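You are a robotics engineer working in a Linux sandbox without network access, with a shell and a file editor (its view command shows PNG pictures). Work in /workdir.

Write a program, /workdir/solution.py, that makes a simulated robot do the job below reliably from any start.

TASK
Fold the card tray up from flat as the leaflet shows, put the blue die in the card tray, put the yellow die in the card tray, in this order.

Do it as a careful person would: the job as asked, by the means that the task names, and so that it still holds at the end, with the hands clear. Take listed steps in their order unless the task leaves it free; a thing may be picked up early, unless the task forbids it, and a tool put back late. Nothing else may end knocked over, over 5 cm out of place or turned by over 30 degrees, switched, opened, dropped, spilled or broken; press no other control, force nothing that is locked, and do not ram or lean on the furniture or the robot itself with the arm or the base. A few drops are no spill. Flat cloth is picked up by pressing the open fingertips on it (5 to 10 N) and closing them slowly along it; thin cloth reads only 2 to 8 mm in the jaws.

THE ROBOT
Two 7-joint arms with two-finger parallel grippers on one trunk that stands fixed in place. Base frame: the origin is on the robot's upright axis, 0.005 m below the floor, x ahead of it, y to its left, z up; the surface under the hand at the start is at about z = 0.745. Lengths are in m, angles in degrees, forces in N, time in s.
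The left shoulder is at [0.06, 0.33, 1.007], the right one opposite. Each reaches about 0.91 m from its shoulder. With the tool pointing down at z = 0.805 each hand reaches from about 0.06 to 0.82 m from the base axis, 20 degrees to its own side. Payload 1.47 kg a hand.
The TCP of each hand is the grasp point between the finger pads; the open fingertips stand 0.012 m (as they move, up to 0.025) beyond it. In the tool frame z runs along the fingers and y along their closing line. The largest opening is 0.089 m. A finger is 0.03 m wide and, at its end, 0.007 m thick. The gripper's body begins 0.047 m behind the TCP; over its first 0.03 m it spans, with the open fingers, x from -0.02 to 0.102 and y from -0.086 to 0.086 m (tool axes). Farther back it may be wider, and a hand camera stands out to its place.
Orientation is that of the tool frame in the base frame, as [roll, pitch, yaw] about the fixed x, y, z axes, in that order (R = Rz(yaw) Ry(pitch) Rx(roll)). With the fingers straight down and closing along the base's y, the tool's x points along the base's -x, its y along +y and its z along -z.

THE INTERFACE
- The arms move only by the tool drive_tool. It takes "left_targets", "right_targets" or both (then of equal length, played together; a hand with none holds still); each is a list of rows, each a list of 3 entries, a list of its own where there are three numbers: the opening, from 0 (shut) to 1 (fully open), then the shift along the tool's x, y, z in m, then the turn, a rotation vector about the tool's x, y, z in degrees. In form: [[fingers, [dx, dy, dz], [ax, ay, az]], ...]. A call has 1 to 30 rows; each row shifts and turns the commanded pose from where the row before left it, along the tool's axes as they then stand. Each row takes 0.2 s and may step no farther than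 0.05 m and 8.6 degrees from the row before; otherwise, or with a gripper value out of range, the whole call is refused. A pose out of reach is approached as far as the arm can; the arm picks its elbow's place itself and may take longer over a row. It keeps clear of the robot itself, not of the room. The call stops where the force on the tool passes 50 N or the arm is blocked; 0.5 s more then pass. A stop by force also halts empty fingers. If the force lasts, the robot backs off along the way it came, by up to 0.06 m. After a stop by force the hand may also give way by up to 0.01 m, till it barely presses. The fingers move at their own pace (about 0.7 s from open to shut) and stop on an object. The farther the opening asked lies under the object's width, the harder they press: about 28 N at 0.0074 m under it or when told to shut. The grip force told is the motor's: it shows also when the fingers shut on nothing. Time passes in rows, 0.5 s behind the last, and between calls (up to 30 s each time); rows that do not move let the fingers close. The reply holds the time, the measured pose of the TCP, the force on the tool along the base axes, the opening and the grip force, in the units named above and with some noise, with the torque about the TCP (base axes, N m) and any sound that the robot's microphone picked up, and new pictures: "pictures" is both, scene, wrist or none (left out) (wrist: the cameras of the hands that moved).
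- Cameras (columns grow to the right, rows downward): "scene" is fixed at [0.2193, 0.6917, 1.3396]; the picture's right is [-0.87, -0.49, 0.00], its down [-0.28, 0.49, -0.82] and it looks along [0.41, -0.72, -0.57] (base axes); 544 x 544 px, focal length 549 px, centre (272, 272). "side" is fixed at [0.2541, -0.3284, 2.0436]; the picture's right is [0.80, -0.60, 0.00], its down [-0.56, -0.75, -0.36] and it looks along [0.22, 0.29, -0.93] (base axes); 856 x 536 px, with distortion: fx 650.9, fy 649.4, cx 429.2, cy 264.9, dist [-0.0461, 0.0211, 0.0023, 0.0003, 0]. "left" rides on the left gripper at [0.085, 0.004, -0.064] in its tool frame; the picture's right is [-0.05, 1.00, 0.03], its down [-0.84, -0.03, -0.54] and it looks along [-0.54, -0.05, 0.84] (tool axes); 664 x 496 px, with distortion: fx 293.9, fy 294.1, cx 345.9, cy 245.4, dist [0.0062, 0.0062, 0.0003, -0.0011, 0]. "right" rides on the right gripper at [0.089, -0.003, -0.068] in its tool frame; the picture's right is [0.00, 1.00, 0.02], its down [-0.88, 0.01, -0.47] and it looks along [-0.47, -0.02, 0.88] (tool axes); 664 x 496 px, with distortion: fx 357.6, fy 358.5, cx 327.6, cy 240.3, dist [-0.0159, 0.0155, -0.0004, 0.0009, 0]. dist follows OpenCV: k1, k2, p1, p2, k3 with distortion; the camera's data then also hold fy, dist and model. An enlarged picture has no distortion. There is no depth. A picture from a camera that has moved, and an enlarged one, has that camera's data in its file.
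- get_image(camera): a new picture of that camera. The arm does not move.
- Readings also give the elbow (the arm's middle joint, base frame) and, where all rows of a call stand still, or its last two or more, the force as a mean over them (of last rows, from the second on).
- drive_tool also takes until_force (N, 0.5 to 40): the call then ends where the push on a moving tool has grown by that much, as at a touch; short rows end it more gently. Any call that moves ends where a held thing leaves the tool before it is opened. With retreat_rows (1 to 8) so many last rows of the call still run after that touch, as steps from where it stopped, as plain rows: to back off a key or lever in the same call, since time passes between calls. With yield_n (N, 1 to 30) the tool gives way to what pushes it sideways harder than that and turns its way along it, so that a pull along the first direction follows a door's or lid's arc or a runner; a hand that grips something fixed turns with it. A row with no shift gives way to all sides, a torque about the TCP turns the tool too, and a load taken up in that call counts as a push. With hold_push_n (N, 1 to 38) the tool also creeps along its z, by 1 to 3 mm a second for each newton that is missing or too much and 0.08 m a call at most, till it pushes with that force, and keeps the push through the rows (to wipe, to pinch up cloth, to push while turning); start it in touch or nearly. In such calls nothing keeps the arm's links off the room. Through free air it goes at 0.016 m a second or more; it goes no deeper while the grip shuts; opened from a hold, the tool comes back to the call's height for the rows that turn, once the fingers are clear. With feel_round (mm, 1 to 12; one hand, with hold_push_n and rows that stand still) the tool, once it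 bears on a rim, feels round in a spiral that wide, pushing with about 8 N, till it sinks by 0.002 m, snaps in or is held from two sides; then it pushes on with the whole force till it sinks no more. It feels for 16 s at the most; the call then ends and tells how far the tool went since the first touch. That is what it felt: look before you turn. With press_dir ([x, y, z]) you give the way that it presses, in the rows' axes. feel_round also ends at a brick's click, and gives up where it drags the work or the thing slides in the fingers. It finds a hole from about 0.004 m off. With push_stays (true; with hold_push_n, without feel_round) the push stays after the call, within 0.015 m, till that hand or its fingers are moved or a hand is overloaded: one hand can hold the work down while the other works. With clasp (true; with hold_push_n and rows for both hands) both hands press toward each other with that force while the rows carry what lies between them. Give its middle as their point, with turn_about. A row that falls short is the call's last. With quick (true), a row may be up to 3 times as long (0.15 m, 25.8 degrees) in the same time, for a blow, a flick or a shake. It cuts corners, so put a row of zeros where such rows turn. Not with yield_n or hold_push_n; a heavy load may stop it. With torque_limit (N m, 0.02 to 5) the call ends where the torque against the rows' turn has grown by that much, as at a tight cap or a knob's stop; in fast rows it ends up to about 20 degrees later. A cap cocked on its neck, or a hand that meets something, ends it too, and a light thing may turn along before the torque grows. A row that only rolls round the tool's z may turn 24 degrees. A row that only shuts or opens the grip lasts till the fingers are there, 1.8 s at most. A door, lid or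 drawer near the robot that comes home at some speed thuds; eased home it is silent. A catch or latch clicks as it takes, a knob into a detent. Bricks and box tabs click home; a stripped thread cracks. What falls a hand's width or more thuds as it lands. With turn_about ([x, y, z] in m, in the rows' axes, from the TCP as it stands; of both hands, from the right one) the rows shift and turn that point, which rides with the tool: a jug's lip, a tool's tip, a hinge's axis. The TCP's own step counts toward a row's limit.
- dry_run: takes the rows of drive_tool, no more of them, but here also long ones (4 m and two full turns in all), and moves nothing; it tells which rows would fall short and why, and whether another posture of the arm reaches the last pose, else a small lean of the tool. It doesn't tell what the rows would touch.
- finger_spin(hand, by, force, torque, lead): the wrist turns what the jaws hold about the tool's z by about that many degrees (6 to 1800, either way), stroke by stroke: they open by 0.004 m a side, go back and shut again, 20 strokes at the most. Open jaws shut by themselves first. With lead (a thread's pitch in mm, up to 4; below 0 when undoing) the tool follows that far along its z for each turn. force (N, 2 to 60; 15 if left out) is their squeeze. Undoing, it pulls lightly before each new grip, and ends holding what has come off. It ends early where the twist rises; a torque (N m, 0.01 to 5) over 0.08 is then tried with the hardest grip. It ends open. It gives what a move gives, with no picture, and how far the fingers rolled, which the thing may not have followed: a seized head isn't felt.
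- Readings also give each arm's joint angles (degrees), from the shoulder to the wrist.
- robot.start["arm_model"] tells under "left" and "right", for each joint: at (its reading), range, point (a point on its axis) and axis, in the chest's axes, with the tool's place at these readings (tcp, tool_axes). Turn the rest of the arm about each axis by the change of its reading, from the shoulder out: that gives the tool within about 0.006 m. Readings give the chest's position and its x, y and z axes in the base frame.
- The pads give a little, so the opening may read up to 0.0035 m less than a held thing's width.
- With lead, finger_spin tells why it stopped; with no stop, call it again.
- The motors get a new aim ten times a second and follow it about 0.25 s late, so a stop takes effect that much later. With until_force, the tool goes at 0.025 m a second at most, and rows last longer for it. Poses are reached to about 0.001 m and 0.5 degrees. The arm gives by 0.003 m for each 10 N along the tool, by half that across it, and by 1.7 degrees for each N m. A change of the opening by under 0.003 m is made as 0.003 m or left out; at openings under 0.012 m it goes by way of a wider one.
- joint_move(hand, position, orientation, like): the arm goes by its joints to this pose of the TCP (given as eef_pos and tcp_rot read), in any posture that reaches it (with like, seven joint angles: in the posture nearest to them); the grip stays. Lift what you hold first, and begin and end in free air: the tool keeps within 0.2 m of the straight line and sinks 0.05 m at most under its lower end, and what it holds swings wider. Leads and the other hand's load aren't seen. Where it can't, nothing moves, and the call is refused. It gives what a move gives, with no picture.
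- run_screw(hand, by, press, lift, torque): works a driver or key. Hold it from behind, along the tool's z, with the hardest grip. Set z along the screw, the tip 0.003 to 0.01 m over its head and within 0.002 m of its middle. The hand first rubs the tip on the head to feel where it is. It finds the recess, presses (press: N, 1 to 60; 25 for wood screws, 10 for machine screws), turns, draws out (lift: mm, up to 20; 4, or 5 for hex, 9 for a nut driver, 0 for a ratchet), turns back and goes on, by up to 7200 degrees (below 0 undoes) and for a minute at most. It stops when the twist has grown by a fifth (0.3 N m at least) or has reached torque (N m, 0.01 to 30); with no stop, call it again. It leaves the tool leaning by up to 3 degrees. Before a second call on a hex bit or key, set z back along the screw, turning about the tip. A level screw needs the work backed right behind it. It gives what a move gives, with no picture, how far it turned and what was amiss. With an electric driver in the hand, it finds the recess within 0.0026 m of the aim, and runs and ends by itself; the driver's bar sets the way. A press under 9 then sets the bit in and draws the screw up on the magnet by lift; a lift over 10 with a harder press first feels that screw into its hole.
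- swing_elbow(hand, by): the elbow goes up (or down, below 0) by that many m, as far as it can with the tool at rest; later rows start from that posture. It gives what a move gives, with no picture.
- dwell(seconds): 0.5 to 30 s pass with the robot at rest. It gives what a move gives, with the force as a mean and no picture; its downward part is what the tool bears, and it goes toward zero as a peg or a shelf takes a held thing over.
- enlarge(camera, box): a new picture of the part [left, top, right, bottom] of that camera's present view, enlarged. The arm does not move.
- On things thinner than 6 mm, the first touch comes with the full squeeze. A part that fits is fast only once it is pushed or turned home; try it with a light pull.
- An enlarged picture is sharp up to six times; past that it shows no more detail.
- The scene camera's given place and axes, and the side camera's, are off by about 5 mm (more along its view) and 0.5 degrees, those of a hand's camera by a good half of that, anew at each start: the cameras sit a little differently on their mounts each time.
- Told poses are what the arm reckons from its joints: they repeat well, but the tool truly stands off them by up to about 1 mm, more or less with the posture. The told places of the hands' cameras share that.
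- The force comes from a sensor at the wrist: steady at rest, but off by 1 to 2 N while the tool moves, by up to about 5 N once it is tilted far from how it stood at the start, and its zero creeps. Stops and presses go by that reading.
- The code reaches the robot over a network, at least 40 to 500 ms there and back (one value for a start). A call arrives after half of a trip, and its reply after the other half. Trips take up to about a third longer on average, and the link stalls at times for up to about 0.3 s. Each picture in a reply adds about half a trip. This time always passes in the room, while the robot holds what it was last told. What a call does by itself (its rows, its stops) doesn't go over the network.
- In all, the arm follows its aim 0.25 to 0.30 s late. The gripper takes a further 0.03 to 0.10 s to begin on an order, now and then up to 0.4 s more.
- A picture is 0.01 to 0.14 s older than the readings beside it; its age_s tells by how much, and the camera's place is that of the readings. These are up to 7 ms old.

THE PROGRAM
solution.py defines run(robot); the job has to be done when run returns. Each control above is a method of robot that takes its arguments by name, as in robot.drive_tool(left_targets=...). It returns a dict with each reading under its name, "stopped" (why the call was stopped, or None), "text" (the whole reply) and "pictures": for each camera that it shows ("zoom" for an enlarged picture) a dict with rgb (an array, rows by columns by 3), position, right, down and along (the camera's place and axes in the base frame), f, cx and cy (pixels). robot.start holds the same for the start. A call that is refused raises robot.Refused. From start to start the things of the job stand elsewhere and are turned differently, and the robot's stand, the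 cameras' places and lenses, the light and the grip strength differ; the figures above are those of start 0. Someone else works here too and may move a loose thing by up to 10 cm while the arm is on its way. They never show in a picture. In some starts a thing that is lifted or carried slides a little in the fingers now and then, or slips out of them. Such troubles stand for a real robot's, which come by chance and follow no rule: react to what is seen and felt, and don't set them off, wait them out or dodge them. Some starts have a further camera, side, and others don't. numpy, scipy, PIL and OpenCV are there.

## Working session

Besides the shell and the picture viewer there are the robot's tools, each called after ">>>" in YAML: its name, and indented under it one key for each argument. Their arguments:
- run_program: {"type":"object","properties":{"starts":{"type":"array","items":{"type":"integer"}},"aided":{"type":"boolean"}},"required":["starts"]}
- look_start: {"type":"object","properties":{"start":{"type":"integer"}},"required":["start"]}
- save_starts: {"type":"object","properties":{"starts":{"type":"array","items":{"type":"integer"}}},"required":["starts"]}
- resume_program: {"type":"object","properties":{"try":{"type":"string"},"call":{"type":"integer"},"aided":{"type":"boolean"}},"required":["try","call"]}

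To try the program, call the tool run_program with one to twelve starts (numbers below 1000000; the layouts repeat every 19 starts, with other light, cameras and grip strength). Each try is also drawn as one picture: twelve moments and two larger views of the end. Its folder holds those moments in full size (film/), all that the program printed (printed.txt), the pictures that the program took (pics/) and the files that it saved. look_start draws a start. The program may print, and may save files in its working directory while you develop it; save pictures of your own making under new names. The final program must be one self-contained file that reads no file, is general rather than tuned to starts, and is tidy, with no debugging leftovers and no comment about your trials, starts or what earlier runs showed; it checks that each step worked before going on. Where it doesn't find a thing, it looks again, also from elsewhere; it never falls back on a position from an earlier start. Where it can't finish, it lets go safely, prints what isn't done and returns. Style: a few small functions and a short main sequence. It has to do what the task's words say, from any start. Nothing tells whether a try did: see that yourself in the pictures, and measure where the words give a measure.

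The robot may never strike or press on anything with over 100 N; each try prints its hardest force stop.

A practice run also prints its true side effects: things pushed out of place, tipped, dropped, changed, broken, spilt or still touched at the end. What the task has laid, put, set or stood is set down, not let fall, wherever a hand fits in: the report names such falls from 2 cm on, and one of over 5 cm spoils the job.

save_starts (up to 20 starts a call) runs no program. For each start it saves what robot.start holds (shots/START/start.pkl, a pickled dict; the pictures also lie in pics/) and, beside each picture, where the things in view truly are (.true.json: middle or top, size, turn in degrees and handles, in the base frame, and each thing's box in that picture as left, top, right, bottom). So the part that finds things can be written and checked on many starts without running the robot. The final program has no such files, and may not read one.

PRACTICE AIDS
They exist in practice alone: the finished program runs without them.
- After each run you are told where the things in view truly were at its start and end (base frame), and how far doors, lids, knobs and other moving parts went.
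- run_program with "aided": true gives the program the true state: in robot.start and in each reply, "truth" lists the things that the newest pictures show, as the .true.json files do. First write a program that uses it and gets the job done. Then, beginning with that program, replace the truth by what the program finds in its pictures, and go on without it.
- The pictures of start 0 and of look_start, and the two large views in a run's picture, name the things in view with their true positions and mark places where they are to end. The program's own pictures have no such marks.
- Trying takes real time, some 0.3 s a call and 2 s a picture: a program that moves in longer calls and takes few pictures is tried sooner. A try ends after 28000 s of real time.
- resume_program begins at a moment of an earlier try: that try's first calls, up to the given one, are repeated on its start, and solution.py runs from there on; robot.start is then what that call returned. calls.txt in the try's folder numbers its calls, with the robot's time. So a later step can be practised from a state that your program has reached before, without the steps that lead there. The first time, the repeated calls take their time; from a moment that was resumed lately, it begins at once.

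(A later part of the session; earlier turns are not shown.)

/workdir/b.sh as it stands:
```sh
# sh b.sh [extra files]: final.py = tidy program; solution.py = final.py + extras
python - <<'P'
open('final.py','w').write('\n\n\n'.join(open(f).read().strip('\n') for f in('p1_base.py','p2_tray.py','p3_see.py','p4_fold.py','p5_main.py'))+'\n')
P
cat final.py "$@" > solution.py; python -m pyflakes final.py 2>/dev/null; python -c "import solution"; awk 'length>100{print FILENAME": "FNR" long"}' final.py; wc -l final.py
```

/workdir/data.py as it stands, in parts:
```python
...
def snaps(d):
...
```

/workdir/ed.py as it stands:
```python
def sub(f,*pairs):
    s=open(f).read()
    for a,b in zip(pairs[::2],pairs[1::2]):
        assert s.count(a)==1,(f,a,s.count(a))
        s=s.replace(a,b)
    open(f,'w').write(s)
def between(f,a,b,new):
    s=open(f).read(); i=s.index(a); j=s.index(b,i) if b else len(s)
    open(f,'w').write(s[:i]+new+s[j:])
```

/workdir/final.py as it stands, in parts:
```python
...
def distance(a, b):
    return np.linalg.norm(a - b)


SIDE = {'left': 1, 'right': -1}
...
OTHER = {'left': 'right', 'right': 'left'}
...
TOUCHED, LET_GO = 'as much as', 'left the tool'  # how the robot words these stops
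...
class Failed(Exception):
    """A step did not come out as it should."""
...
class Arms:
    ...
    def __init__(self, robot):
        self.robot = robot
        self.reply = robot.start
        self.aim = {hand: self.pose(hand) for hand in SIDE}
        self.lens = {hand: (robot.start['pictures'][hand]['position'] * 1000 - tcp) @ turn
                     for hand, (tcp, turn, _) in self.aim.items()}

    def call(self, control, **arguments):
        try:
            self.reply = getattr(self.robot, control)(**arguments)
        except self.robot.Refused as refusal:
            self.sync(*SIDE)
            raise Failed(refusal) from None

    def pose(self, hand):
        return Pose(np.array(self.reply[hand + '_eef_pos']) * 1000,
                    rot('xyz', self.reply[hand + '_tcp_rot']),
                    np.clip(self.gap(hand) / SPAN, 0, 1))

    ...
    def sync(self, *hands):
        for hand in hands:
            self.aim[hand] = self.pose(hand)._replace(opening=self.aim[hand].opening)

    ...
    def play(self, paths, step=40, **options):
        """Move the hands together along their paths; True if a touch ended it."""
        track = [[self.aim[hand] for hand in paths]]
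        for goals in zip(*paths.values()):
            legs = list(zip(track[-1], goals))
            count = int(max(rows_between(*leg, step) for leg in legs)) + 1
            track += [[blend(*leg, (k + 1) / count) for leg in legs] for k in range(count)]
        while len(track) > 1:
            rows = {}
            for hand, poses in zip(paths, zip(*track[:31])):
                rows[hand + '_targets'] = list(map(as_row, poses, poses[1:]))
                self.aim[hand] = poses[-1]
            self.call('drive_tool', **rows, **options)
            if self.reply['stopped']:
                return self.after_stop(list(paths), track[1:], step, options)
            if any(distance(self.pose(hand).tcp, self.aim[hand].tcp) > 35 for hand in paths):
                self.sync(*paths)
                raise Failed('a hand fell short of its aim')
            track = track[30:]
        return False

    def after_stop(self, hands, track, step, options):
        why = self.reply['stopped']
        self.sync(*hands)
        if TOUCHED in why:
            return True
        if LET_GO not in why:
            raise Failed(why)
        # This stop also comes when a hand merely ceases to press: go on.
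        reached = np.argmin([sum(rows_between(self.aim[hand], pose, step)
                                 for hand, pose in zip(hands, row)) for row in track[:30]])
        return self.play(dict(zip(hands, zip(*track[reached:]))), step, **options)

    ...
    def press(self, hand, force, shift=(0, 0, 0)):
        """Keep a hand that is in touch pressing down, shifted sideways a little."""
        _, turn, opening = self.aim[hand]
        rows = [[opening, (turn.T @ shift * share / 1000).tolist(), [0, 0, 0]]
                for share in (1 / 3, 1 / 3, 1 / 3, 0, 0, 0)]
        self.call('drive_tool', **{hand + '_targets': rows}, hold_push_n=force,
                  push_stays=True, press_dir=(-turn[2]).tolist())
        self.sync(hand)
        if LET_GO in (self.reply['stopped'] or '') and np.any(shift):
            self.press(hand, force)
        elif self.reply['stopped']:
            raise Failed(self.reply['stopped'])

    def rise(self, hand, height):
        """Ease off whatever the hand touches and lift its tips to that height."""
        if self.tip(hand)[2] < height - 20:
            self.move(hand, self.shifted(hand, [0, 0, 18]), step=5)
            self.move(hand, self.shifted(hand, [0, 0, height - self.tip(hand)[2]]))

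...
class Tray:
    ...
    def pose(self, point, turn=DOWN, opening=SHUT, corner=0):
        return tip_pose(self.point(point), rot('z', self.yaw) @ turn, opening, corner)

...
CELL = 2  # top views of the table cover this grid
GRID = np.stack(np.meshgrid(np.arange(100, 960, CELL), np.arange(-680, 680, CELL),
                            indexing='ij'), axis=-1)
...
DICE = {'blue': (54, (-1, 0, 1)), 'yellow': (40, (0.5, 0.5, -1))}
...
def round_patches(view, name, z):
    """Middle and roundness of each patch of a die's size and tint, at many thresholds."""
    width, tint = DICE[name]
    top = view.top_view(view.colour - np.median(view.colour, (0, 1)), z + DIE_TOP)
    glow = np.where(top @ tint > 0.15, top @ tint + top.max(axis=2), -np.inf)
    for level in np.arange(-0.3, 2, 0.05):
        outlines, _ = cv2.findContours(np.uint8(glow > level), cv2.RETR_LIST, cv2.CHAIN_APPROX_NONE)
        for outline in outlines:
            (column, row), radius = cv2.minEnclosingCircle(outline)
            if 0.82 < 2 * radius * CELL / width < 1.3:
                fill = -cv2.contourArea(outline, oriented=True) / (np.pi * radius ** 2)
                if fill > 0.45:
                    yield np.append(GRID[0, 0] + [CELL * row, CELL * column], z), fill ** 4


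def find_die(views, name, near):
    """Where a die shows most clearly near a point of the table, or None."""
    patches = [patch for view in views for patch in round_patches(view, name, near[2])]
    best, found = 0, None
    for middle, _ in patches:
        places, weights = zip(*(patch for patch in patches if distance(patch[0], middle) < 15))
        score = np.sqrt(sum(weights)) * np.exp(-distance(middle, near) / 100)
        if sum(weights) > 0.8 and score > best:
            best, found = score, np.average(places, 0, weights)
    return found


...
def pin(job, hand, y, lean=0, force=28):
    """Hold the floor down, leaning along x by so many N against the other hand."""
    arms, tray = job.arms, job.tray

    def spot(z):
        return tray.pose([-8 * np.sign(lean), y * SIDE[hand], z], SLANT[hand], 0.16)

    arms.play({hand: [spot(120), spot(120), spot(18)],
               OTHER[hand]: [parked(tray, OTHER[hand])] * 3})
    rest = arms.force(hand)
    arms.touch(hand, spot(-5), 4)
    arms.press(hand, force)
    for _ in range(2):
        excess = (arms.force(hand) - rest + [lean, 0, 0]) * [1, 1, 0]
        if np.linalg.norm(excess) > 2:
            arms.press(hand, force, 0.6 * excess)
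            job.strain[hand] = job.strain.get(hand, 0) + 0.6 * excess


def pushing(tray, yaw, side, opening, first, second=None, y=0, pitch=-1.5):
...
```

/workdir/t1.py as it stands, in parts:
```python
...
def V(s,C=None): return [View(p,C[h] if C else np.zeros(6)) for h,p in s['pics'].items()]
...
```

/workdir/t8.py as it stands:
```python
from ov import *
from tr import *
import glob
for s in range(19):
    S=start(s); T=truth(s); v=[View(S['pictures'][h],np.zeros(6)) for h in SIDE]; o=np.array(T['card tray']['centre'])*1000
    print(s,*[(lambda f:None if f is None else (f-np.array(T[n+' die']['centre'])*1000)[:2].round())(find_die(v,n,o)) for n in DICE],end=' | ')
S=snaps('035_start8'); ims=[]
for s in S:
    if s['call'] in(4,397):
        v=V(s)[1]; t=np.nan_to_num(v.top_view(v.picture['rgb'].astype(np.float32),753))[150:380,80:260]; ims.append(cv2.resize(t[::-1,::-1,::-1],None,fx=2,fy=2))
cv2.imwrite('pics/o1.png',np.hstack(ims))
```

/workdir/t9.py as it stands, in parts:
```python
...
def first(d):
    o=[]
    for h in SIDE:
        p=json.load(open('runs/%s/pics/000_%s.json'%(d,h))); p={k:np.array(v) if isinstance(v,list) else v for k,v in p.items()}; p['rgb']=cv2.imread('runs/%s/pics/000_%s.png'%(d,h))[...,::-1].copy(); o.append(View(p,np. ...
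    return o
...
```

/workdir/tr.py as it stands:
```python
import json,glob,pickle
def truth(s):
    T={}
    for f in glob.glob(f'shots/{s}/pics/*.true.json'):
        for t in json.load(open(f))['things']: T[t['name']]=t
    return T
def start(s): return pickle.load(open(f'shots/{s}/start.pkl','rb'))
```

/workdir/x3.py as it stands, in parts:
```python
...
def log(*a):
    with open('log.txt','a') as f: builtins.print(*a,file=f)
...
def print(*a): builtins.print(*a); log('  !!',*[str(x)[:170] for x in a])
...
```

```bash
cd /workdir && cp final.py final_037.py && python - <<'P'
from ed import *
sub('p3_see.py','''    """Middle and roundness of each patch of a die's size and tint, at many thresholds."""''','''    """Middle and weight of each patch of a die's size and tint, at many thresholds.

    A patch weighs more the rounder it is, and much more if it shows a bore.
    """''',
'''                if fill > 0.45:
                    yield np.append(GRID[0, 0] + [CELL * row, CELL * column], z), fill ** 4
''','''                if fill > 0.45:
                    bored = glow[round(row), round(column)] < level - 0.1
                    middle = np.append(GRID[0, 0] + [CELL * row, CELL * column], z)
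                    yield middle, fill ** 4 * (20 if bored else 1)
''','score = np.sqrt(sum(weights)) * np.exp','score = sum(weights) * np.exp')
sub('p1_base.py','''        self.aim = {hand: self.pose(hand) for hand in SIDE}
''','''        self.aim = {hand: self.pose(hand) for hand in SIDE}
        self.holding = {}  # the force of a hand that holds the work down
''','''                self.aim[hand] = poses[-1]
''','''                self.aim[hand] = poses[-1]
                self.holding.pop(hand, None)
''','''        if LET_GO not in why:
            raise Failed(why)
        # This stop also comes when a hand merely ceases to press: go on.
''','''        holder = OTHER[hands[0]]
        if holder in self.holding and holder + ' hand' in why:  # it gave way: set it again, once
            self.press(holder, self.holding.pop(holder))
        elif LET_GO not in why:  # which is also told when a hand merely ceases to press
            raise Failed(why)
''')
between('p1_base.py','        rows = [[opening, (turn.T @ shift','    def rise','''        for step in turn.T @ shift / 3000, np.zeros(3), np.zeros(3):
            rows = [[opening, (step * moving).tolist(), [0, 0, 0]] for moving in (1, 1, 1, 0, 0, 0)]
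            self.call('drive_tool', **{hand + '_targets': rows}, hold_push_n=force,
                      push_stays=True, press_dir=(-turn[2]).tolist())
            self.sync(hand)
            if not self.reply['stopped']:
                return
        raise Failed(self.reply['stopped'])

''')
sub('p4_fold.py','''job.strain.get(hand, 0) + 0.6 * excess
''','''job.strain.get(hand, 0) + 0.6 * excess
    arms.holding[hand] = force
''')
P
cat ed.py; sed -n '/def after_stop/,/def rise/p' p1_base.py | grep -v '^$' | head -60
cat > t10.py <<'P'
from t9 import *
def one(d):
    S=snaps(d); st=S[5]['state']; C={k:np.array(v) for k,v in st['corr'].items()}; z=st['origin'][2]
    views=first(d)+V(S[0])+V(S[2],C); o=np.array(S[2]['state']['origin']); L=open('runs/%s/log.txt'%d).read(); out=[]
    f=lambda a,b:'None' if a is None else '%.0f'%distance(a[:2],b)
    for n in DICE:
        M=[(int(c),np.array(x.split(),float)) for c,x in re.findall(r'(?m)^(\d+) '+n+r' \[(.*?)\]',L)]
        out.append(n[0]+':'+f(find_die(views,n,o),M[0][1])+'/'+','.join(f(find_die(V(s,C),n,np.array(s['state']['dice'][n])),x) for c,x in M for s in S if s['call']==c))
    return d[9:],*out
if __name__=='__main__':
    for r in Pool(6).map(one,[d[5:] for d in sorted(glob.glob('runs/03[57]_*'))]): print(*r,end=' | ')
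P
python t10.py; echo; python t8.py
```

```text
def sub(f,*pairs):
    s=open(f).read()
    for a,b in zip(pairs[::2],pairs[1::2]):
        assert s.count(a)==1,(f,a,s.count(a))
        s=s.replace(a,b)
    open(f,'w').write(s)
def between(f,a,b,new):
    s=open(f).read(); i=s.index(a); j=s.index(b,i) if b else len(s)
    open(f,'w').write(s[:i]+new+s[j:])
    def after_stop(self, hands, track, step, options):
        why = self.reply['stopped']
        self.sync(*hands)
        if TOUCHED in why:
            return True
        holder = OTHER[hands[0]]
        if holder in self.holding and holder + ' hand' in why:  # it gave way: set it again, once
            self.press(holder, self.holding.pop(holder))
        elif LET_GO not in why:  # which is also told when a hand merely ceases to press
            raise Failed(why)
        reached = np.argmin([sum(rows_between(self.aim[hand], pose, step)
                                 for hand, pose in zip(hands, row)) for row in track[:30]])
        return self.play(dict(zip(hands, zip(*track[reached:]))), step, **options)
    def move(self, hand, *poses, **options):
        return self.play({hand: poses}, **options)
    def swing(self, hand, pose):
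        """Go to a pose in free air by the joints, ending in the working posture."""
        angles = Rotation.from_matrix(pose.turn).as_euler('xyz', degrees=True)
        with suppress(Failed):  # without a way by the joints, the present posture must do
            self.call('joint_move', hand=hand, position=(pose.tcp / 1000).tolist(),
                      orientation=angles.tolist(), like=POSTURE)
        self.sync(hand)
    def touch(self, hand, pose, force, step=2):
        if not self.move(hand, pose, step=step, until_force=force):
            raise Failed('the %s hand felt nothing where it should have' % hand)
    def press(self, hand, force, shift=(0, 0, 0)):
        """Keep a hand that is in touch pressing down, shifted sideways a little."""
        _, turn, opening = self.aim[hand]
        for step in turn.T @ shift / 3000, np.zeros(3), np.zeros(3):
            rows = [[opening, (step * moving).tolist(), [0, 0, 0]] for moving in (1, 1, 1, 0, 0, 0)]
            self.call('drive_tool', **{hand + '_targets': rows}, hold_push_n=force,
                      push_stays=True, press_dir=(-turn[2]).tolist())
            self.sync(hand)
            if not self.reply['stopped']:
                return
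        raise Failed(self.reply['stopped'])
    def rise(self, hand, height):
0 b:1/0,0 y:3/1,0,3 | 1 b:2/0,1 y:9/6,4 | 13 b:1/0,0 y:2/4 | 5 b:3/0,1 y:4/1,1 | 7 b:2/0,1,1 y:6/1,1 | 8 b:4/0,1 y:3/1,3 | 118 b:3/1,0 y:6/0,0 | 139 b:1/0,1 y:2/0,0 | 161 b:4/1,1 y:2/0,0 | 181 b:2/0,0 y:4/0,0 | 201 b:3/1,1 y:1/0,0,0 | 221 b:2/0,0 y:5/0,0 | 243 b:2/0,0 y:4/0,0 | 263 b:3/0,0 y:2/1,0 | 283 b:1/0,0 y:1/0,0,1 | 303 b:3/0,0,0 y:41/0,0 | 306 b:1/0,0 y:3/1,0 | 98 b:5/0,0 y:4/1,1 | 
0 [-5. -2.] [-6. -0.] | 1 [ 2. -3.] [-1. -1.] | 2 [ 2. -4.] [1. 6.] | 3 [-3.  2.] [-3.  4.] | 4 [-5. -6.] [-8.  4.] | 5 [-7.  6.] [-5.  2.] | 6 [-2. -3.] [-3.  2.] | 7 [-1. -1.] [-6. -2.] | 8 [-5. -2.] [-2. -3.] | 9 [-5. -3.] [-11.   1.] | 10 [-3. -7.] [-5. -1.] | 11 [-6. -3.] [-4.  1.] | 12 [ 5. -4.] [-3.  2.] | 13 [-1. -2.] [-5.  1.] | 14 [-1. -3.] [-2.  2.] | 15 [-6. -0.] [-2.  3.] | 16 None [-3.  1.] | 17 [-8. -5.] [ 2. -4.] | 18 [ 3. -3.] [-7.  1.] | [ WARN:0@16.797] global loadsave.cpp:1063 imwrite_ Unsupported depth image for selected encoder is fallbacked to CV_8U.
```

```bash
cd /workdir && sh b.sh && python mock.py | tail -2 && sh b.sh x3.py
```

```text
1015 final.py
Not done: put the blue die in the tray, put the yellow die in the tray (the blue die does not get into the tray).
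ok 425
1015 final.py
```

View /workdir/runs/037_start303/film.png

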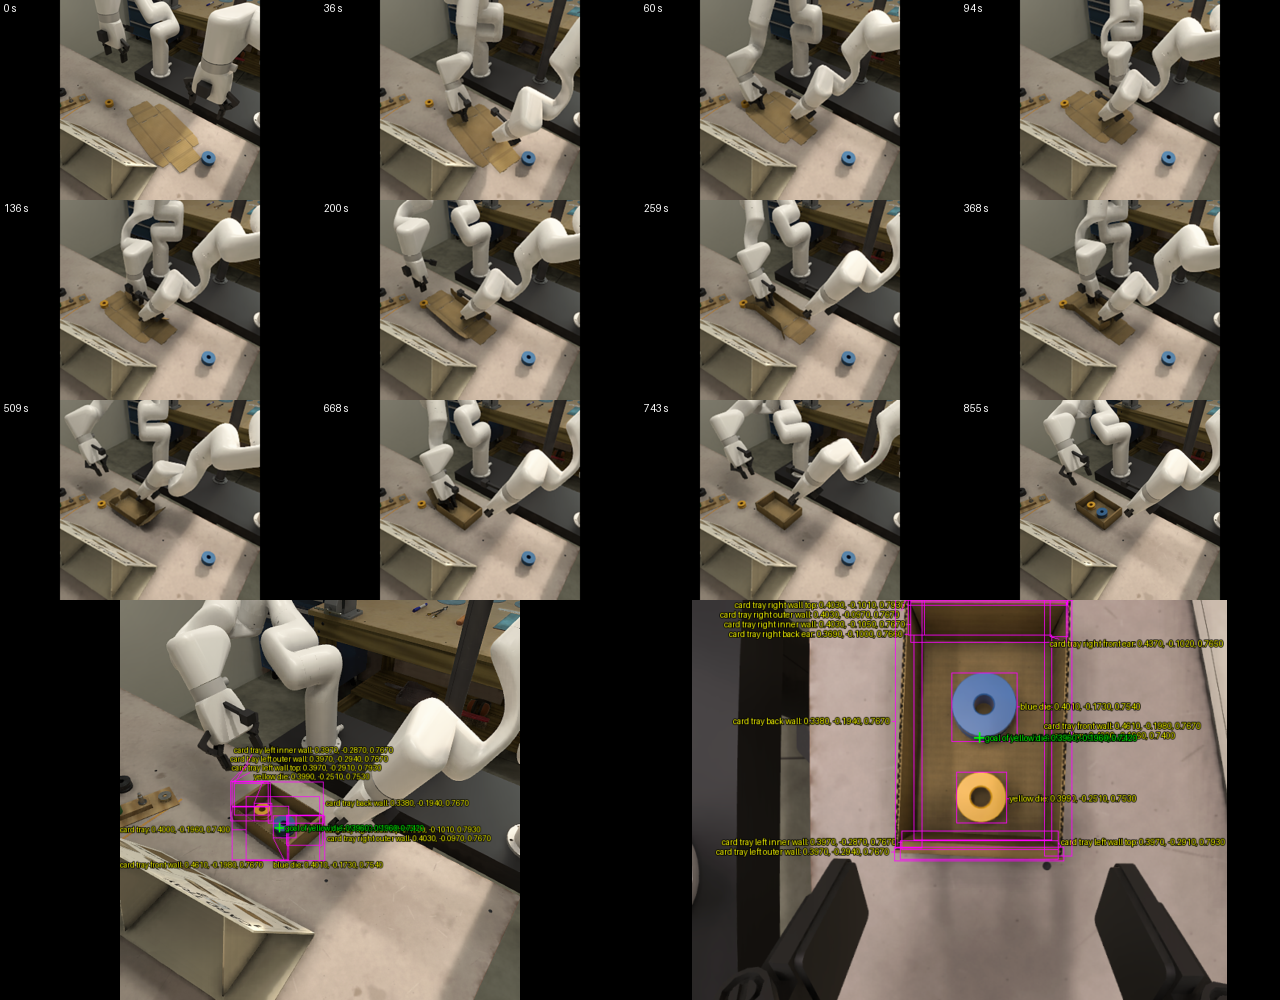

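>>> run_program:
  starts: [1021,1463,2091,2855,3826,4948,6340,7618,8932,10561,12174,14768]

```text
start 1021: the program ran to its end; ended at 915 s after 393 calls; force stops 0; side effects: none; picture: runs/040_start1021/film.png
truly, at the start (base frame, m): card tray middle [0.648, 0.003, 0.745], turned -88.0 degrees; blue die middle [0.6, 0.364, 0.756], turned 179.0 degrees; card tray inside top [0.652, 0.003, 0.747], turned -88.0 degrees; yellow die middle [0.634, -0.266, 0.755], turned 178.0 degrees; card tray left front ear middle [0.557, 0.122, 0.745], turned to 0.0 degrees (shut 90.0, open 0.0); card tray left inner wall middle [0.642, 0.187, 0.745], turned to 0.0 degrees (shut 90.0, open 0.0); card tray left wall top middle [0.643, 0.157, 0.745], turned to 0.0 degrees (shut 90.0, open 0.0); card tray left outer wall middle [0.644, 0.128, 0.745], turned to 0.0 degrees (shut 90.0, open 0.0); card tray front wall middle [0.559, 0.0, 0.745], turned to 0.0 degrees (shut 90.0, open 0.0); card tray left back ear middle [0.731, 0.127, 0.745], turned to 0.0 degrees (shut 90.0, open 0.0)
truly, at the end (base frame, m): card tray middle [0.561, 0.022, 0.745], turned -92.0 degrees; blue die middle [0.565, 0.043, 0.759], turned 91.0 degrees; card tray inside top [0.565, 0.022, 0.747], turned -92.0 degrees; yellow die middle [0.561, -0.032, 0.758], turned 178.0 degrees; card tray right wall top middle [0.559, -0.073, 0.798], turned to 93.5 degrees (shut 90.0, open 0.0); card tray right outer wall middle [0.559, -0.077, 0.772], turned to 89.5 degrees (shut 90.0, open 0.0); card tray right inner wall middle [0.559, -0.069, 0.772], turned to 85.7 degrees (shut 90.0, open 0.0); card tray left wall top middle [0.564, 0.117, 0.798], turned to 93.1 degrees (shut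 90.0, open 0.0); card tray right back ear middle [0.593, -0.074, 0.771], turned to 89.5 degrees (shut 90.0, open 0.0); card tray right front ear middle [0.524, -0.072, 0.771], turned to 89.5 degrees (shut 90.0, open 0.0); card tray left outer wall middle [0.564, 0.12, 0.772], turned to 89.5 degrees (shut 90.0, open 0.0); card tray left inner wall middle [0.564, 0.113, 0.772], turned to 86.2 degrees (shut 90.0, open 0.0); card tray left front ear middle [0.529, 0.118, 0.771], turned to 89.5 degrees (shut 90.0, open 0.0); card tray left back ear middle [0.599, 0.116, 0.771], turned to 89.5 degrees (shut 90.0, open 0.0); card tray back wall middle [0.623, 0.02, 0.772], turned to 89.4 degrees (shut 90.0, open 0.0); card tray front wall middle [0.5, 0.024, 0.772], turned to 89.4 degrees (shut 90.0, open 0.0)
truly, parts that move: card tray left front ear turns from 90 (shut) to 0 (open) degrees: 0 at the start, -28.1 to 149.3 on the way, 89.5 at the end; card tray left inner wall turns from 90 (shut) to 0 (open) degrees: 0 at the start, 0 to 109.5 on the way, 86.2 at the end; card tray left wall top turns from 90 (shut) to 0 (open) degrees: 0 at the start, 0 to 98.9 on the way, 93.1 at the end; card tray left outer wall turns from 90 (shut) to 0 (open) degrees: 0 at the start, 0 to 91.3 on the way, 89.5 at the end; card tray front wall turns from 90 (shut) to 0 (open) degrees: 0 at the start, 0 to 146.7 on the way, 89.4 at the end; card tray left back ear turns from 90 (shut) to 0 (open) degrees: 0 at the start, -27.9 to 143.3 on the way, 89.5 at the end; card tray right front ear turns from 90 (shut) to 0 (open) degrees: 0 at the start, -28.1 to 150.6 on the way, 89.5 at the end; card tray right inner wall turns from 90 (shut) to 0 (open) degrees: 0 at the start, 0 to 108.2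 on the way, 85.7 at the end
Done: the tray is folded and both dice lie in it.

start 1463: the program ran to its end; ended at 845 s after 408 calls; force stops 0; side effects: none; picture: runs/040_start1463/film.png
truly, at the start (base frame, m): card tray middle [0.68, 0.041, 0.747], turned -90.0 degrees; blue die middle [0.618, 0.363, 0.758], turned -1.0 degrees; card tray inside top [0.684, 0.041, 0.748], turned -90.0 degrees; yellow die middle [0.6, -0.323, 0.756], turned -162.0 degrees; card tray left front ear middle [0.594, 0.164, 0.747], turned to 0.0 degrees (shut 90.0, open 0.0); card tray left inner wall middle [0.681, 0.225, 0.747], turned to 0.0 degrees (shut 90.0, open 0.0); card tray left wall top middle [0.681, 0.196, 0.747], turned to 0.0 degrees (shut 90.0, open 0.0); card tray left outer wall middle [0.681, 0.166, 0.747], turned to 0.0 degrees (shut 90.0, open 0.0); card tray right front ear middle [0.593, -0.08, 0.747], turned to 0.0 degrees (shut 90.0, open 0.0); card tray front wall middle [0.592, 0.042, 0.747], turned to 0.0 degrees (shut 90.0, open 0.0); card tray right inner wall middle [0.679, -0.143, 0.747], turned to 0.0 degrees (shut 90.0, open 0.0); card tray right wall top middle [0.68, -0.114, 0.747], turned to 0.0 degrees (shut 90.0, open 0.0); card tray right outer wall middle [0.68, -0.084, 0.747], turned to 0.0 degrees (shut 90.0, open 0.0); card tray left back ear middle [0.768, 0.163, 0.747], turned to 0.0 degrees (shut 90.0, open 0.0)
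truly, at the end (base frame, m): card tray middle [0.522, -0.035, 0.747], turned -92.0 degrees; blue die middle [0.524, -0.014, 0.761], turned -91.0 degrees; card tray inside top [0.526, -0.035, 0.748], turned -92.0 degrees; yellow die middle [0.521, -0.089, 0.759], turned -162.0 degrees; card tray right wall top middle [0.518, -0.13, 0.8], turned to 92.7 degrees (shut 90.0, open 0.0); card tray right outer wall middle [0.518, -0.133, 0.773], turned to 89.5 degrees (shut 90.0, open 0.0); card tray right inner wall middle [0.518, -0.126, 0.773], turned to 86.6 degrees (shut 90.0, open 0.0); card tray right back ear middle [0.552, -0.131, 0.772], turned to 89.5 degrees (shut 90.0, open 0.0); card tray left wall top middle [0.526, 0.06, 0.8], turned to 92.6 degrees (shut 90.0, open 0.0); card tray right front ear middle [0.483, -0.128, 0.772], turned to 89.5 degrees (shut 90.0, open 0.0); card tray left outer wall middle [0.526, 0.064, 0.773], turned to 89.5 degrees (shut 90.0, open 0.0); card tray left inner wall middle [0.526, 0.057, 0.773], turned to 86.6 degrees (shut 90.0, open 0.0); card tray left front ear middle [0.491, 0.062, 0.772], turned to 89.5 degrees (shut 90.0, open 0.0); card tray left back ear middle [0.56, 0.059, 0.772], turned to 89.5 degrees (shut 90.0, open 0.0); card tray back wall middle [0.584, -0.037, 0.773], turned to 89.4 degrees (shut 90.0, open 0.0); card tray front wall middle [0.46, -0.032, 0.773], turned to 89.4 degrees (shut 90.0, open 0.0)
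truly, parts that move: card tray left front ear turns from 90 (shut) to 0 (open) degrees: 0 at the start, -28.4 to 149.3 on the way, 89.5 at the end; card tray left inner wall turns from 90 (shut) to 0 (open) degrees: 0 at the start, 0 to 108.6 on the way, 86.6 at the end; card tray left wall top turns from 90 (shut) to 0 (open) degrees: 0 at the start, 0 to 98.5 on the way, 92.6 at the end; card tray left outer wall turns from 90 (shut) to 0 (open) degrees: 0 at the start, 0 to 90.5 on the way, 89.5 at the end; card tray right front ear turns from 90 (shut) to 0 (open) degrees: 0 at the start, -28.4 to 150.5 on the way, 89.5 at the end; card tray front wall turns from 90 (shut) to 0 (open) degrees: 0 at the start, 0 to 146.9 on the way, 89.4 at the end; card tray right inner wall turns from 90 (shut) to 0 (open) degrees: 0 at the start, 0 to 109.1 on the way, 86.6 at the end; card tray right wall top turns from 90 (shut) to 0 (open) degrees: 0 at the start, 0 to 99.9 on the way, 92.7 at the end
Done: the tray is folded and both dice lie in it.

start 2091: the program ran to its end; ended at 806 s after 391 calls; force stops 1, the hardest at 50 N; side effects: none; picture: runs/040_start2091/film.png
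truly, at the start (base frame, m): card tray middle [0.403, 0.064, 0.735], turned -53.0 degrees; blue die middle [0.377, 0.324, 0.745], turned -118.0 degrees; card tray inside top [0.407, 0.066, 0.736], turned -53.0 degrees; yellow die middle [0.493, -0.298, 0.745], turned 123.0 degrees; card tray left back ear middle [0.398, 0.214, 0.735], turned to 0.0 degrees (shut 90.0, open 0.0); card tray left wall top middle [0.31, 0.187, 0.735], turned to 0.0 degrees (shut 90.0, open 0.0); card tray left inner wall middle [0.292, 0.21, 0.735], turned to 0.0 degrees (shut 90.0, open 0.0); card tray left outer wall middle [0.328, 0.163, 0.735], turned to 0.0 degrees (shut 90.0, open 0.0); card tray right front ear middle [0.408, -0.086, 0.735], turned to 0.0 degrees (shut 90.0, open 0.0); card tray back wall middle [0.474, 0.117, 0.735], turned to 0.0 degrees (shut 90.0, open 0.0); card tray right inner wall middle [0.515, -0.083, 0.735], turned to 0.0 degrees (shut 90.0, open 0.0); card tray right wall top middle [0.497, -0.059, 0.735], turned to 0.0 degrees (shut 90.0, open 0.0); card tray right outer wall middle [0.479, -0.036, 0.735], turned to 0.0 degrees (shut 90.0, open 0.0); card tray left front ear middle [0.26, 0.108, 0.735], turned to 0.0 degrees (shut 90.0, open 0.0); card tray front wall middle [0.333, 0.01, 0.735], turned to 0.0 degrees (shut 90.0, open 0.0); card tray leaflet middle [0.676, 0.032, 0.866], turned -87.0 degrees
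truly, at the end (base frame, m): card tray middle [0.409, -0.011, 0.735], turned -92.0 degrees; blue die middle [0.411, 0.011, 0.748], turned 152.0 degrees; card tray inside top [0.413, -0.011, 0.736], turned -92.0 degrees; yellow die middle [0.41, -0.065, 0.747], turned 124.0 degrees; card tray right wall top middle [0.406, -0.106, 0.788], turned to 93.0 degrees (shut 90.0, open 0.0); card tray left wall top middle [0.413, 0.084, 0.788], turned to 92.9 degrees (shut 90.0, open 0.0); card tray right outer wall middle [0.406, -0.109, 0.762], turned to 89.5 degrees (shut 90.0, open 0.0); card tray right inner wall middle [0.406, -0.102, 0.762], turned to 86.2 degrees (shut 90.0, open 0.0); card tray right front ear middle [0.371, -0.104, 0.76], turned to 89.5 degrees (shut 90.0, open 0.0); card tray right back ear middle [0.44, -0.107, 0.76], turned to 89.5 degrees (shut 90.0, open 0.0); card tray left outer wall middle [0.413, 0.088, 0.762], turned to 89.5 degrees (shut 90.0, open 0.0); card tray left inner wall middle [0.413, 0.081, 0.762], turned to 86.3 degrees (shut 90.0, open 0.0); card tray left front ear middle [0.378, 0.086, 0.76], turned to 89.5 degrees (shut 90.0, open 0.0); card tray left back ear middle [0.447, 0.083, 0.76], turned to 89.5 degrees (shut 90.0, open 0.0); card tray front wall middle [0.348, -0.008, 0.762], turned to 89.4 degrees (shut 90.0, open 0.0); card tray back wall middle [0.471, -0.013, 0.762], turned to 89.4 degrees (shut 90.0, open 0.0)
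truly, parts that move: card tray left back ear turns from 90 (shut) to 0 (open) degrees: 0 at the start, -27.9 to 142.6 on the way, 89.5 at the end; card tray left wall top turns from 90 (shut) to 0 (open) degrees: 0 at the start, 0 to 99.8 on the way, 92.9 at the end; card tray left inner wall turns from 90 (shut) to 0 (open) degrees: 0 at the start, 0 to 109.3 on the way, 86.3 at the end; card tray left outer wall turns from 90 (shut) to 0 (open) degrees: 0 at the start, 0 to 91 on the way, 89.5 at the end; card tray right front ear turns from 90 (shut) to 0 (open) degrees: 0 at the start, -40 to 149.9 on the way, 89.5 at the end; card tray back wall turns from 90 (shut) to 0 (open) degrees: 0 at the start, 0 to 146.7 on the way, 89.4 at the end; card tray right inner wall turns from 90 (shut) to 0 (open) degrees: 0 at the start, 0 to 109.3 on the way, 86.2 at the end; card tray right wall top turns from 90 (shut) to 0 (open) degrees: 0 at the start, 0 to 99.3 on the way, 93 at the end
drag_blank was broken off: stopped in row 28 (left hand): the force on the tool passed its limit at 50 N (the readings are from after the stop); the commanded pose is now the measured one
Done: the tray is folded and both dice lie in it.

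start 2855: the program ran to its end; ended at 929 s after 404 calls; force stops 0; side effects: none; picture: runs/040_start2855/film.png
truly, at the start (base frame, m): card tray middle [0.592, -0.093, 0.748], turned -65.0 degrees; blue die middle [0.589, 0.297, 0.759], turned 173.0 degrees; card tray inside top [0.596, -0.092, 0.75], turned -65.0 degrees; yellow die middle [0.539, -0.302, 0.758], turned -123.0 degrees; card tray left inner wall middle [0.515, 0.074, 0.748], turned to 0.0 degrees (shut 90.0, open 0.0); card tray left wall top middle [0.528, 0.047, 0.748], turned to 0.0 degrees (shut 90.0, open 0.0); card tray left outer wall middle [0.54, 0.02, 0.748], turned to 0.0 degrees (shut 90.0, open 0.0); card tray left front ear middle [0.462, -0.019, 0.748], turned to 0.0 degrees (shut 90.0, open 0.0); card tray left back ear middle [0.62, 0.054, 0.748], turned to 0.0 degrees (shut 90.0, open 0.0); card tray front wall middle [0.512, -0.13, 0.748], turned to 0.0 degrees (shut 90.0, open 0.0); card tray right front ear middle [0.564, -0.241, 0.748], turned to 0.0 degrees (shut 90.0, open 0.0); card tray right outer wall middle [0.644, -0.207, 0.748], turned to 0.0 degrees (shut 90.0, open 0.0); card tray right wall top middle [0.657, -0.234, 0.748], turned to 0.0 degrees (shut 90.0, open 0.0); card tray right inner wall middle [0.669, -0.261, 0.748], turned to 0.0 degrees (shut 90.0, open 0.0); card tray back wall middle [0.672, -0.057, 0.748], turned to 0.0 degrees (shut 90.0, open 0.0); card tray right back ear middle [0.722, -0.168, 0.748], turned to 0.0 degrees (shut 90.0, open 0.0)
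truly, at the end (base frame, m): card tray middle [0.496, -0.014, 0.748], turned -92.0 degrees; blue die middle [0.498, 0.008, 0.762], turned 83.0 degrees; card tray inside top [0.5, -0.014, 0.75], turned -92.0 degrees; yellow die middle [0.495, -0.068, 0.761], turned -123.0 degrees; card tray right wall top middle [0.493, -0.109, 0.801], turned to 93.6 degrees (shut 90.0, open 0.0); card tray left wall top middle [0.499, 0.082, 0.801], turned to 92.7 degrees (shut 90.0, open 0.0); card tray right outer wall middle [0.493, -0.112, 0.775], turned to 89.5 degrees (shut 90.0, open 0.0); card tray right inner wall middle [0.493, -0.105, 0.775], turned to 85.6 degrees (shut 90.0, open 0.0); card tray right front ear middle [0.458, -0.108, 0.774], turned to 89.5 degrees (shut 90.0, open 0.0); card tray right back ear middle [0.527, -0.11, 0.774], turned to 89.5 degrees (shut 90.0, open 0.0); card tray left outer wall middle [0.499, 0.085, 0.775], turned to 89.5 degrees (shut 90.0, open 0.0); card tray left inner wall middle [0.499, 0.078, 0.775], turned to 86.5 degrees (shut 90.0, open 0.0); card tray left front ear middle [0.464, 0.082, 0.774], turned to 89.5 degrees (shut 90.0, open 0.0); card tray left back ear middle [0.533, 0.08, 0.774], turned to 89.5 degrees (shut 90.0, open 0.0); card tray front wall middle [0.434, -0.012, 0.775], turned to 89.4 degrees (shut 90.0, open 0.0); card tray back wall middle [0.557, -0.016, 0.775], turned to 89.4 degrees (shut 90.0, open 0.0)
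truly, parts that move: card tray left inner wall turns from 90 (shut) to 0 (open) degrees: 0 at the start, 0 to 109.6 on the way, 86.5 at the end; card tray left wall top turns from 90 (shut) to 0 (open) degrees: 0 at the start, 0 to 98.8 on the way, 92.7 at the end; card tray left outer wall turns from 90 (shut) to 0 (open) degrees: 0 at the start, 0 to 90.6 on the way, 89.5 at the end; card tray left front ear turns from 90 (shut) to 0 (open) degrees: 0 at the start, -30.5 to 148.9 on the way, 89.5 at the end; card tray left back ear turns from 90 (shut) to 0 (open) degrees: 0 at the start, -27.9 to 145.2 on the way, 89.5 at the end; card tray front wall turns from 90 (shut) to 0 (open) degrees: 0 at the start, 0 to 147.3 on the way, 89.4 at the end; card tray right front ear turns from 90 (shut) to 0 (open) degrees: 0 at the start, -30.5 to 145.6 on the way, 89.5 at the end; card tray right outer wall turns from 90 (shut) to 0 (open) degrees: 0 at the start, 0 to 90.5 on the way, 89.5 at the end
Done: the tray is folded and both dice lie in it.

start 3826: the program ran to its end; ended at 906 s after 401 calls; force stops 0; side effects: none; picture: runs/040_start3826/film.png
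truly, at the start (base frame, m): card tray middle [0.489, -0.09, 0.74], turned -117.0 degrees; blue die middle [0.479, 0.282, 0.751], turned -137.0 degrees; card tray inside top [0.493, -0.091, 0.742], turned -117.0 degrees; yellow die middle [0.454, -0.325, 0.75], turned 22.0 degrees; card tray right outer wall middle [0.433, -0.201, 0.74], turned to 0.0 degrees (shut 90.0, open 0.0); card tray right wall top middle [0.419, -0.228, 0.74], turned to 0.0 degrees (shut 90.0, open 0.0); card tray right inner wall middle [0.406, -0.254, 0.74], turned to 0.0 degrees (shut 90.0, open 0.0); card tray right front ear middle [0.357, -0.159, 0.74], turned to 0.0 degrees (shut 90.0, open 0.0); card tray right back ear middle [0.512, -0.238, 0.74], turned to 0.0 degrees (shut 90.0, open 0.0); card tray left front ear middle [0.467, 0.059, 0.74], turned to 0.0 degrees (shut 90.0, open 0.0); card tray front wall middle [0.411, -0.05, 0.74], turned to 0.0 degrees (shut 90.0, open 0.0); card tray back wall middle [0.568, -0.129, 0.74], turned to 0.0 degrees (shut 90.0, open 0.0); card tray left outer wall middle [0.546, 0.022, 0.74], turned to 0.0 degrees (shut 90.0, open 0.0); card tray left wall top middle [0.559, 0.049, 0.74], turned to 0.0 degrees (shut 90.0, open 0.0); card tray left inner wall middle [0.573, 0.075, 0.74], turned to 0.0 degrees (shut 90.0, open 0.0); card tray left back ear middle [0.622, -0.02, 0.74], turned to 0.0 degrees (shut 90.0, open 0.0)
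truly, at the end (base frame, m): card tray middle [0.435, -0.034, 0.74], turned -92.0 degrees; blue die middle [0.436, -0.013, 0.754], turned 133.0 degrees; card tray inside top [0.439, -0.034, 0.742], turned -92.0 degrees; yellow die middle [0.432, -0.088, 0.753], turned 21.0 degrees; card tray right wall top middle [0.431, -0.129, 0.793], turned to 92.6 degrees (shut 90.0, open 0.0); card tray left wall top middle [0.439, 0.061, 0.793], turned to 92.8 degrees (shut 90.0, open 0.0); card tray right inner wall middle [0.431, -0.125, 0.767], turned to 86.6 degrees (shut 90.0, open 0.0); card tray right outer wall middle [0.431, -0.133, 0.767], turned to 89.5 degrees (shut 90.0, open 0.0); card tray right front ear middle [0.396, -0.128, 0.766], turned to 89.5 degrees (shut 90.0, open 0.0); card tray right back ear middle [0.466, -0.13, 0.766], turned to 89.5 degrees (shut 90.0, open 0.0); card tray left outer wall middle [0.439, 0.064, 0.767], turned to 89.5 degrees (shut 90.0, open 0.0); card tray left inner wall middle [0.438, 0.057, 0.767], turned to 86.4 degrees (shut 90.0, open 0.0); card tray left front ear middle [0.404, 0.062, 0.766], turned to 89.5 degrees (shut 90.0, open 0.0); card tray left back ear middle [0.473, 0.06, 0.766], turned to 89.5 degrees (shut 90.0, open 0.0); card tray front wall middle [0.373, -0.032, 0.767], turned to 89.4 degrees (shut 90.0, open 0.0); card tray back wall middle [0.497, -0.037, 0.767], turned to 89.4 degrees (shut 90.0, open 0.0)
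truly, parts that move: card tray right outer wall turns from 90 (shut) to 0 (open) degrees: 0 at the start, 0 to 91.5 on the way, 89.5 at the end; card tray right wall top turns from 90 (shut) to 0 (open) degrees: 0 at the start, 0 to 99 on the way, 92.6 at the end; card tray right inner wall turns from 90 (shut) to 0 (open) degrees: 0 at the start, 0 to 109.4 on the way, 86.6 at the end; card tray right front ear turns from 90 (shut) to 0 (open) degrees: 0 at the start, -24.6 to 147.6 on the way, 89.5 at the end; card tray right back ear turns from 90 (shut) to 0 (open) degrees: 0 at the start, -27.9 to 146.7 on the way, 89.5 at the end; card tray left front ear turns from 90 (shut) to 0 (open) degrees: 0 at the start, -24.6 to 147.5 on the way, 89.5 at the end; card tray front wall turns from 90 (shut) to 0 (open) degrees: 0 at the start, 0 to 144.9 on the way, 89.4 at the end; card tray back wall turns from 90 (shut) to 0 (open) degrees: 0 at the start, 0 to 146.7 on the way, 89.4 at the end
Done: the tray is folded and both dice lie in it.

start 4948: the program ran to its end; ended at 1067 s after 428 calls; force stops 1, the hardest at 50 N; side effects: none; picture: runs/040_start4948/film.png
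truly, at the start (base frame, m): card tray middle [0.474, 0.059, 0.735], turned 66.0 degrees; blue die middle [0.424, 0.283, 0.745], turned 107.0 degrees; card tray inside top [0.47, 0.061, 0.737], turned 66.0 degrees; yellow die middle [0.482, -0.273, 0.746], turned 165.0 degrees; card tray right back ear middle [0.444, 0.206, 0.735], turned to 0.0 degrees (shut 90.0, open 0.0); card tray left inner wall middle [0.399, -0.109, 0.735], turned to 0.0 degrees (shut 90.0, open 0.0); card tray left wall top middle [0.411, -0.082, 0.735], turned to 0.0 degrees (shut 90.0, open 0.0); card tray left front ear middle [0.504, -0.087, 0.735], turned to 0.0 degrees (shut 90.0, open 0.0); card tray left outer wall middle [0.423, -0.055, 0.735], turned to 0.0 degrees (shut 90.0, open 0.0); card tray back wall middle [0.393, 0.095, 0.735], turned to 0.0 degrees (shut 90.0, open 0.0); card tray right outer wall middle [0.525, 0.174, 0.735], turned to 0.0 degrees (shut 90.0, open 0.0); card tray right wall top middle [0.537, 0.201, 0.735], turned to 0.0 degrees (shut 90.0, open 0.0); card tray right inner wall middle [0.549, 0.228, 0.735], turned to 0.0 degrees (shut 90.0, open 0.0); card tray left back ear middle [0.345, -0.017, 0.735], turned to 0.0 degrees (shut 90.0, open 0.0); card tray right front ear middle [0.603, 0.136, 0.735], turned to 0.0 degrees (shut 90.0, open 0.0); card tray front wall middle [0.555, 0.023, 0.735], turned to 0.0 degrees (shut 90.0, open 0.0)
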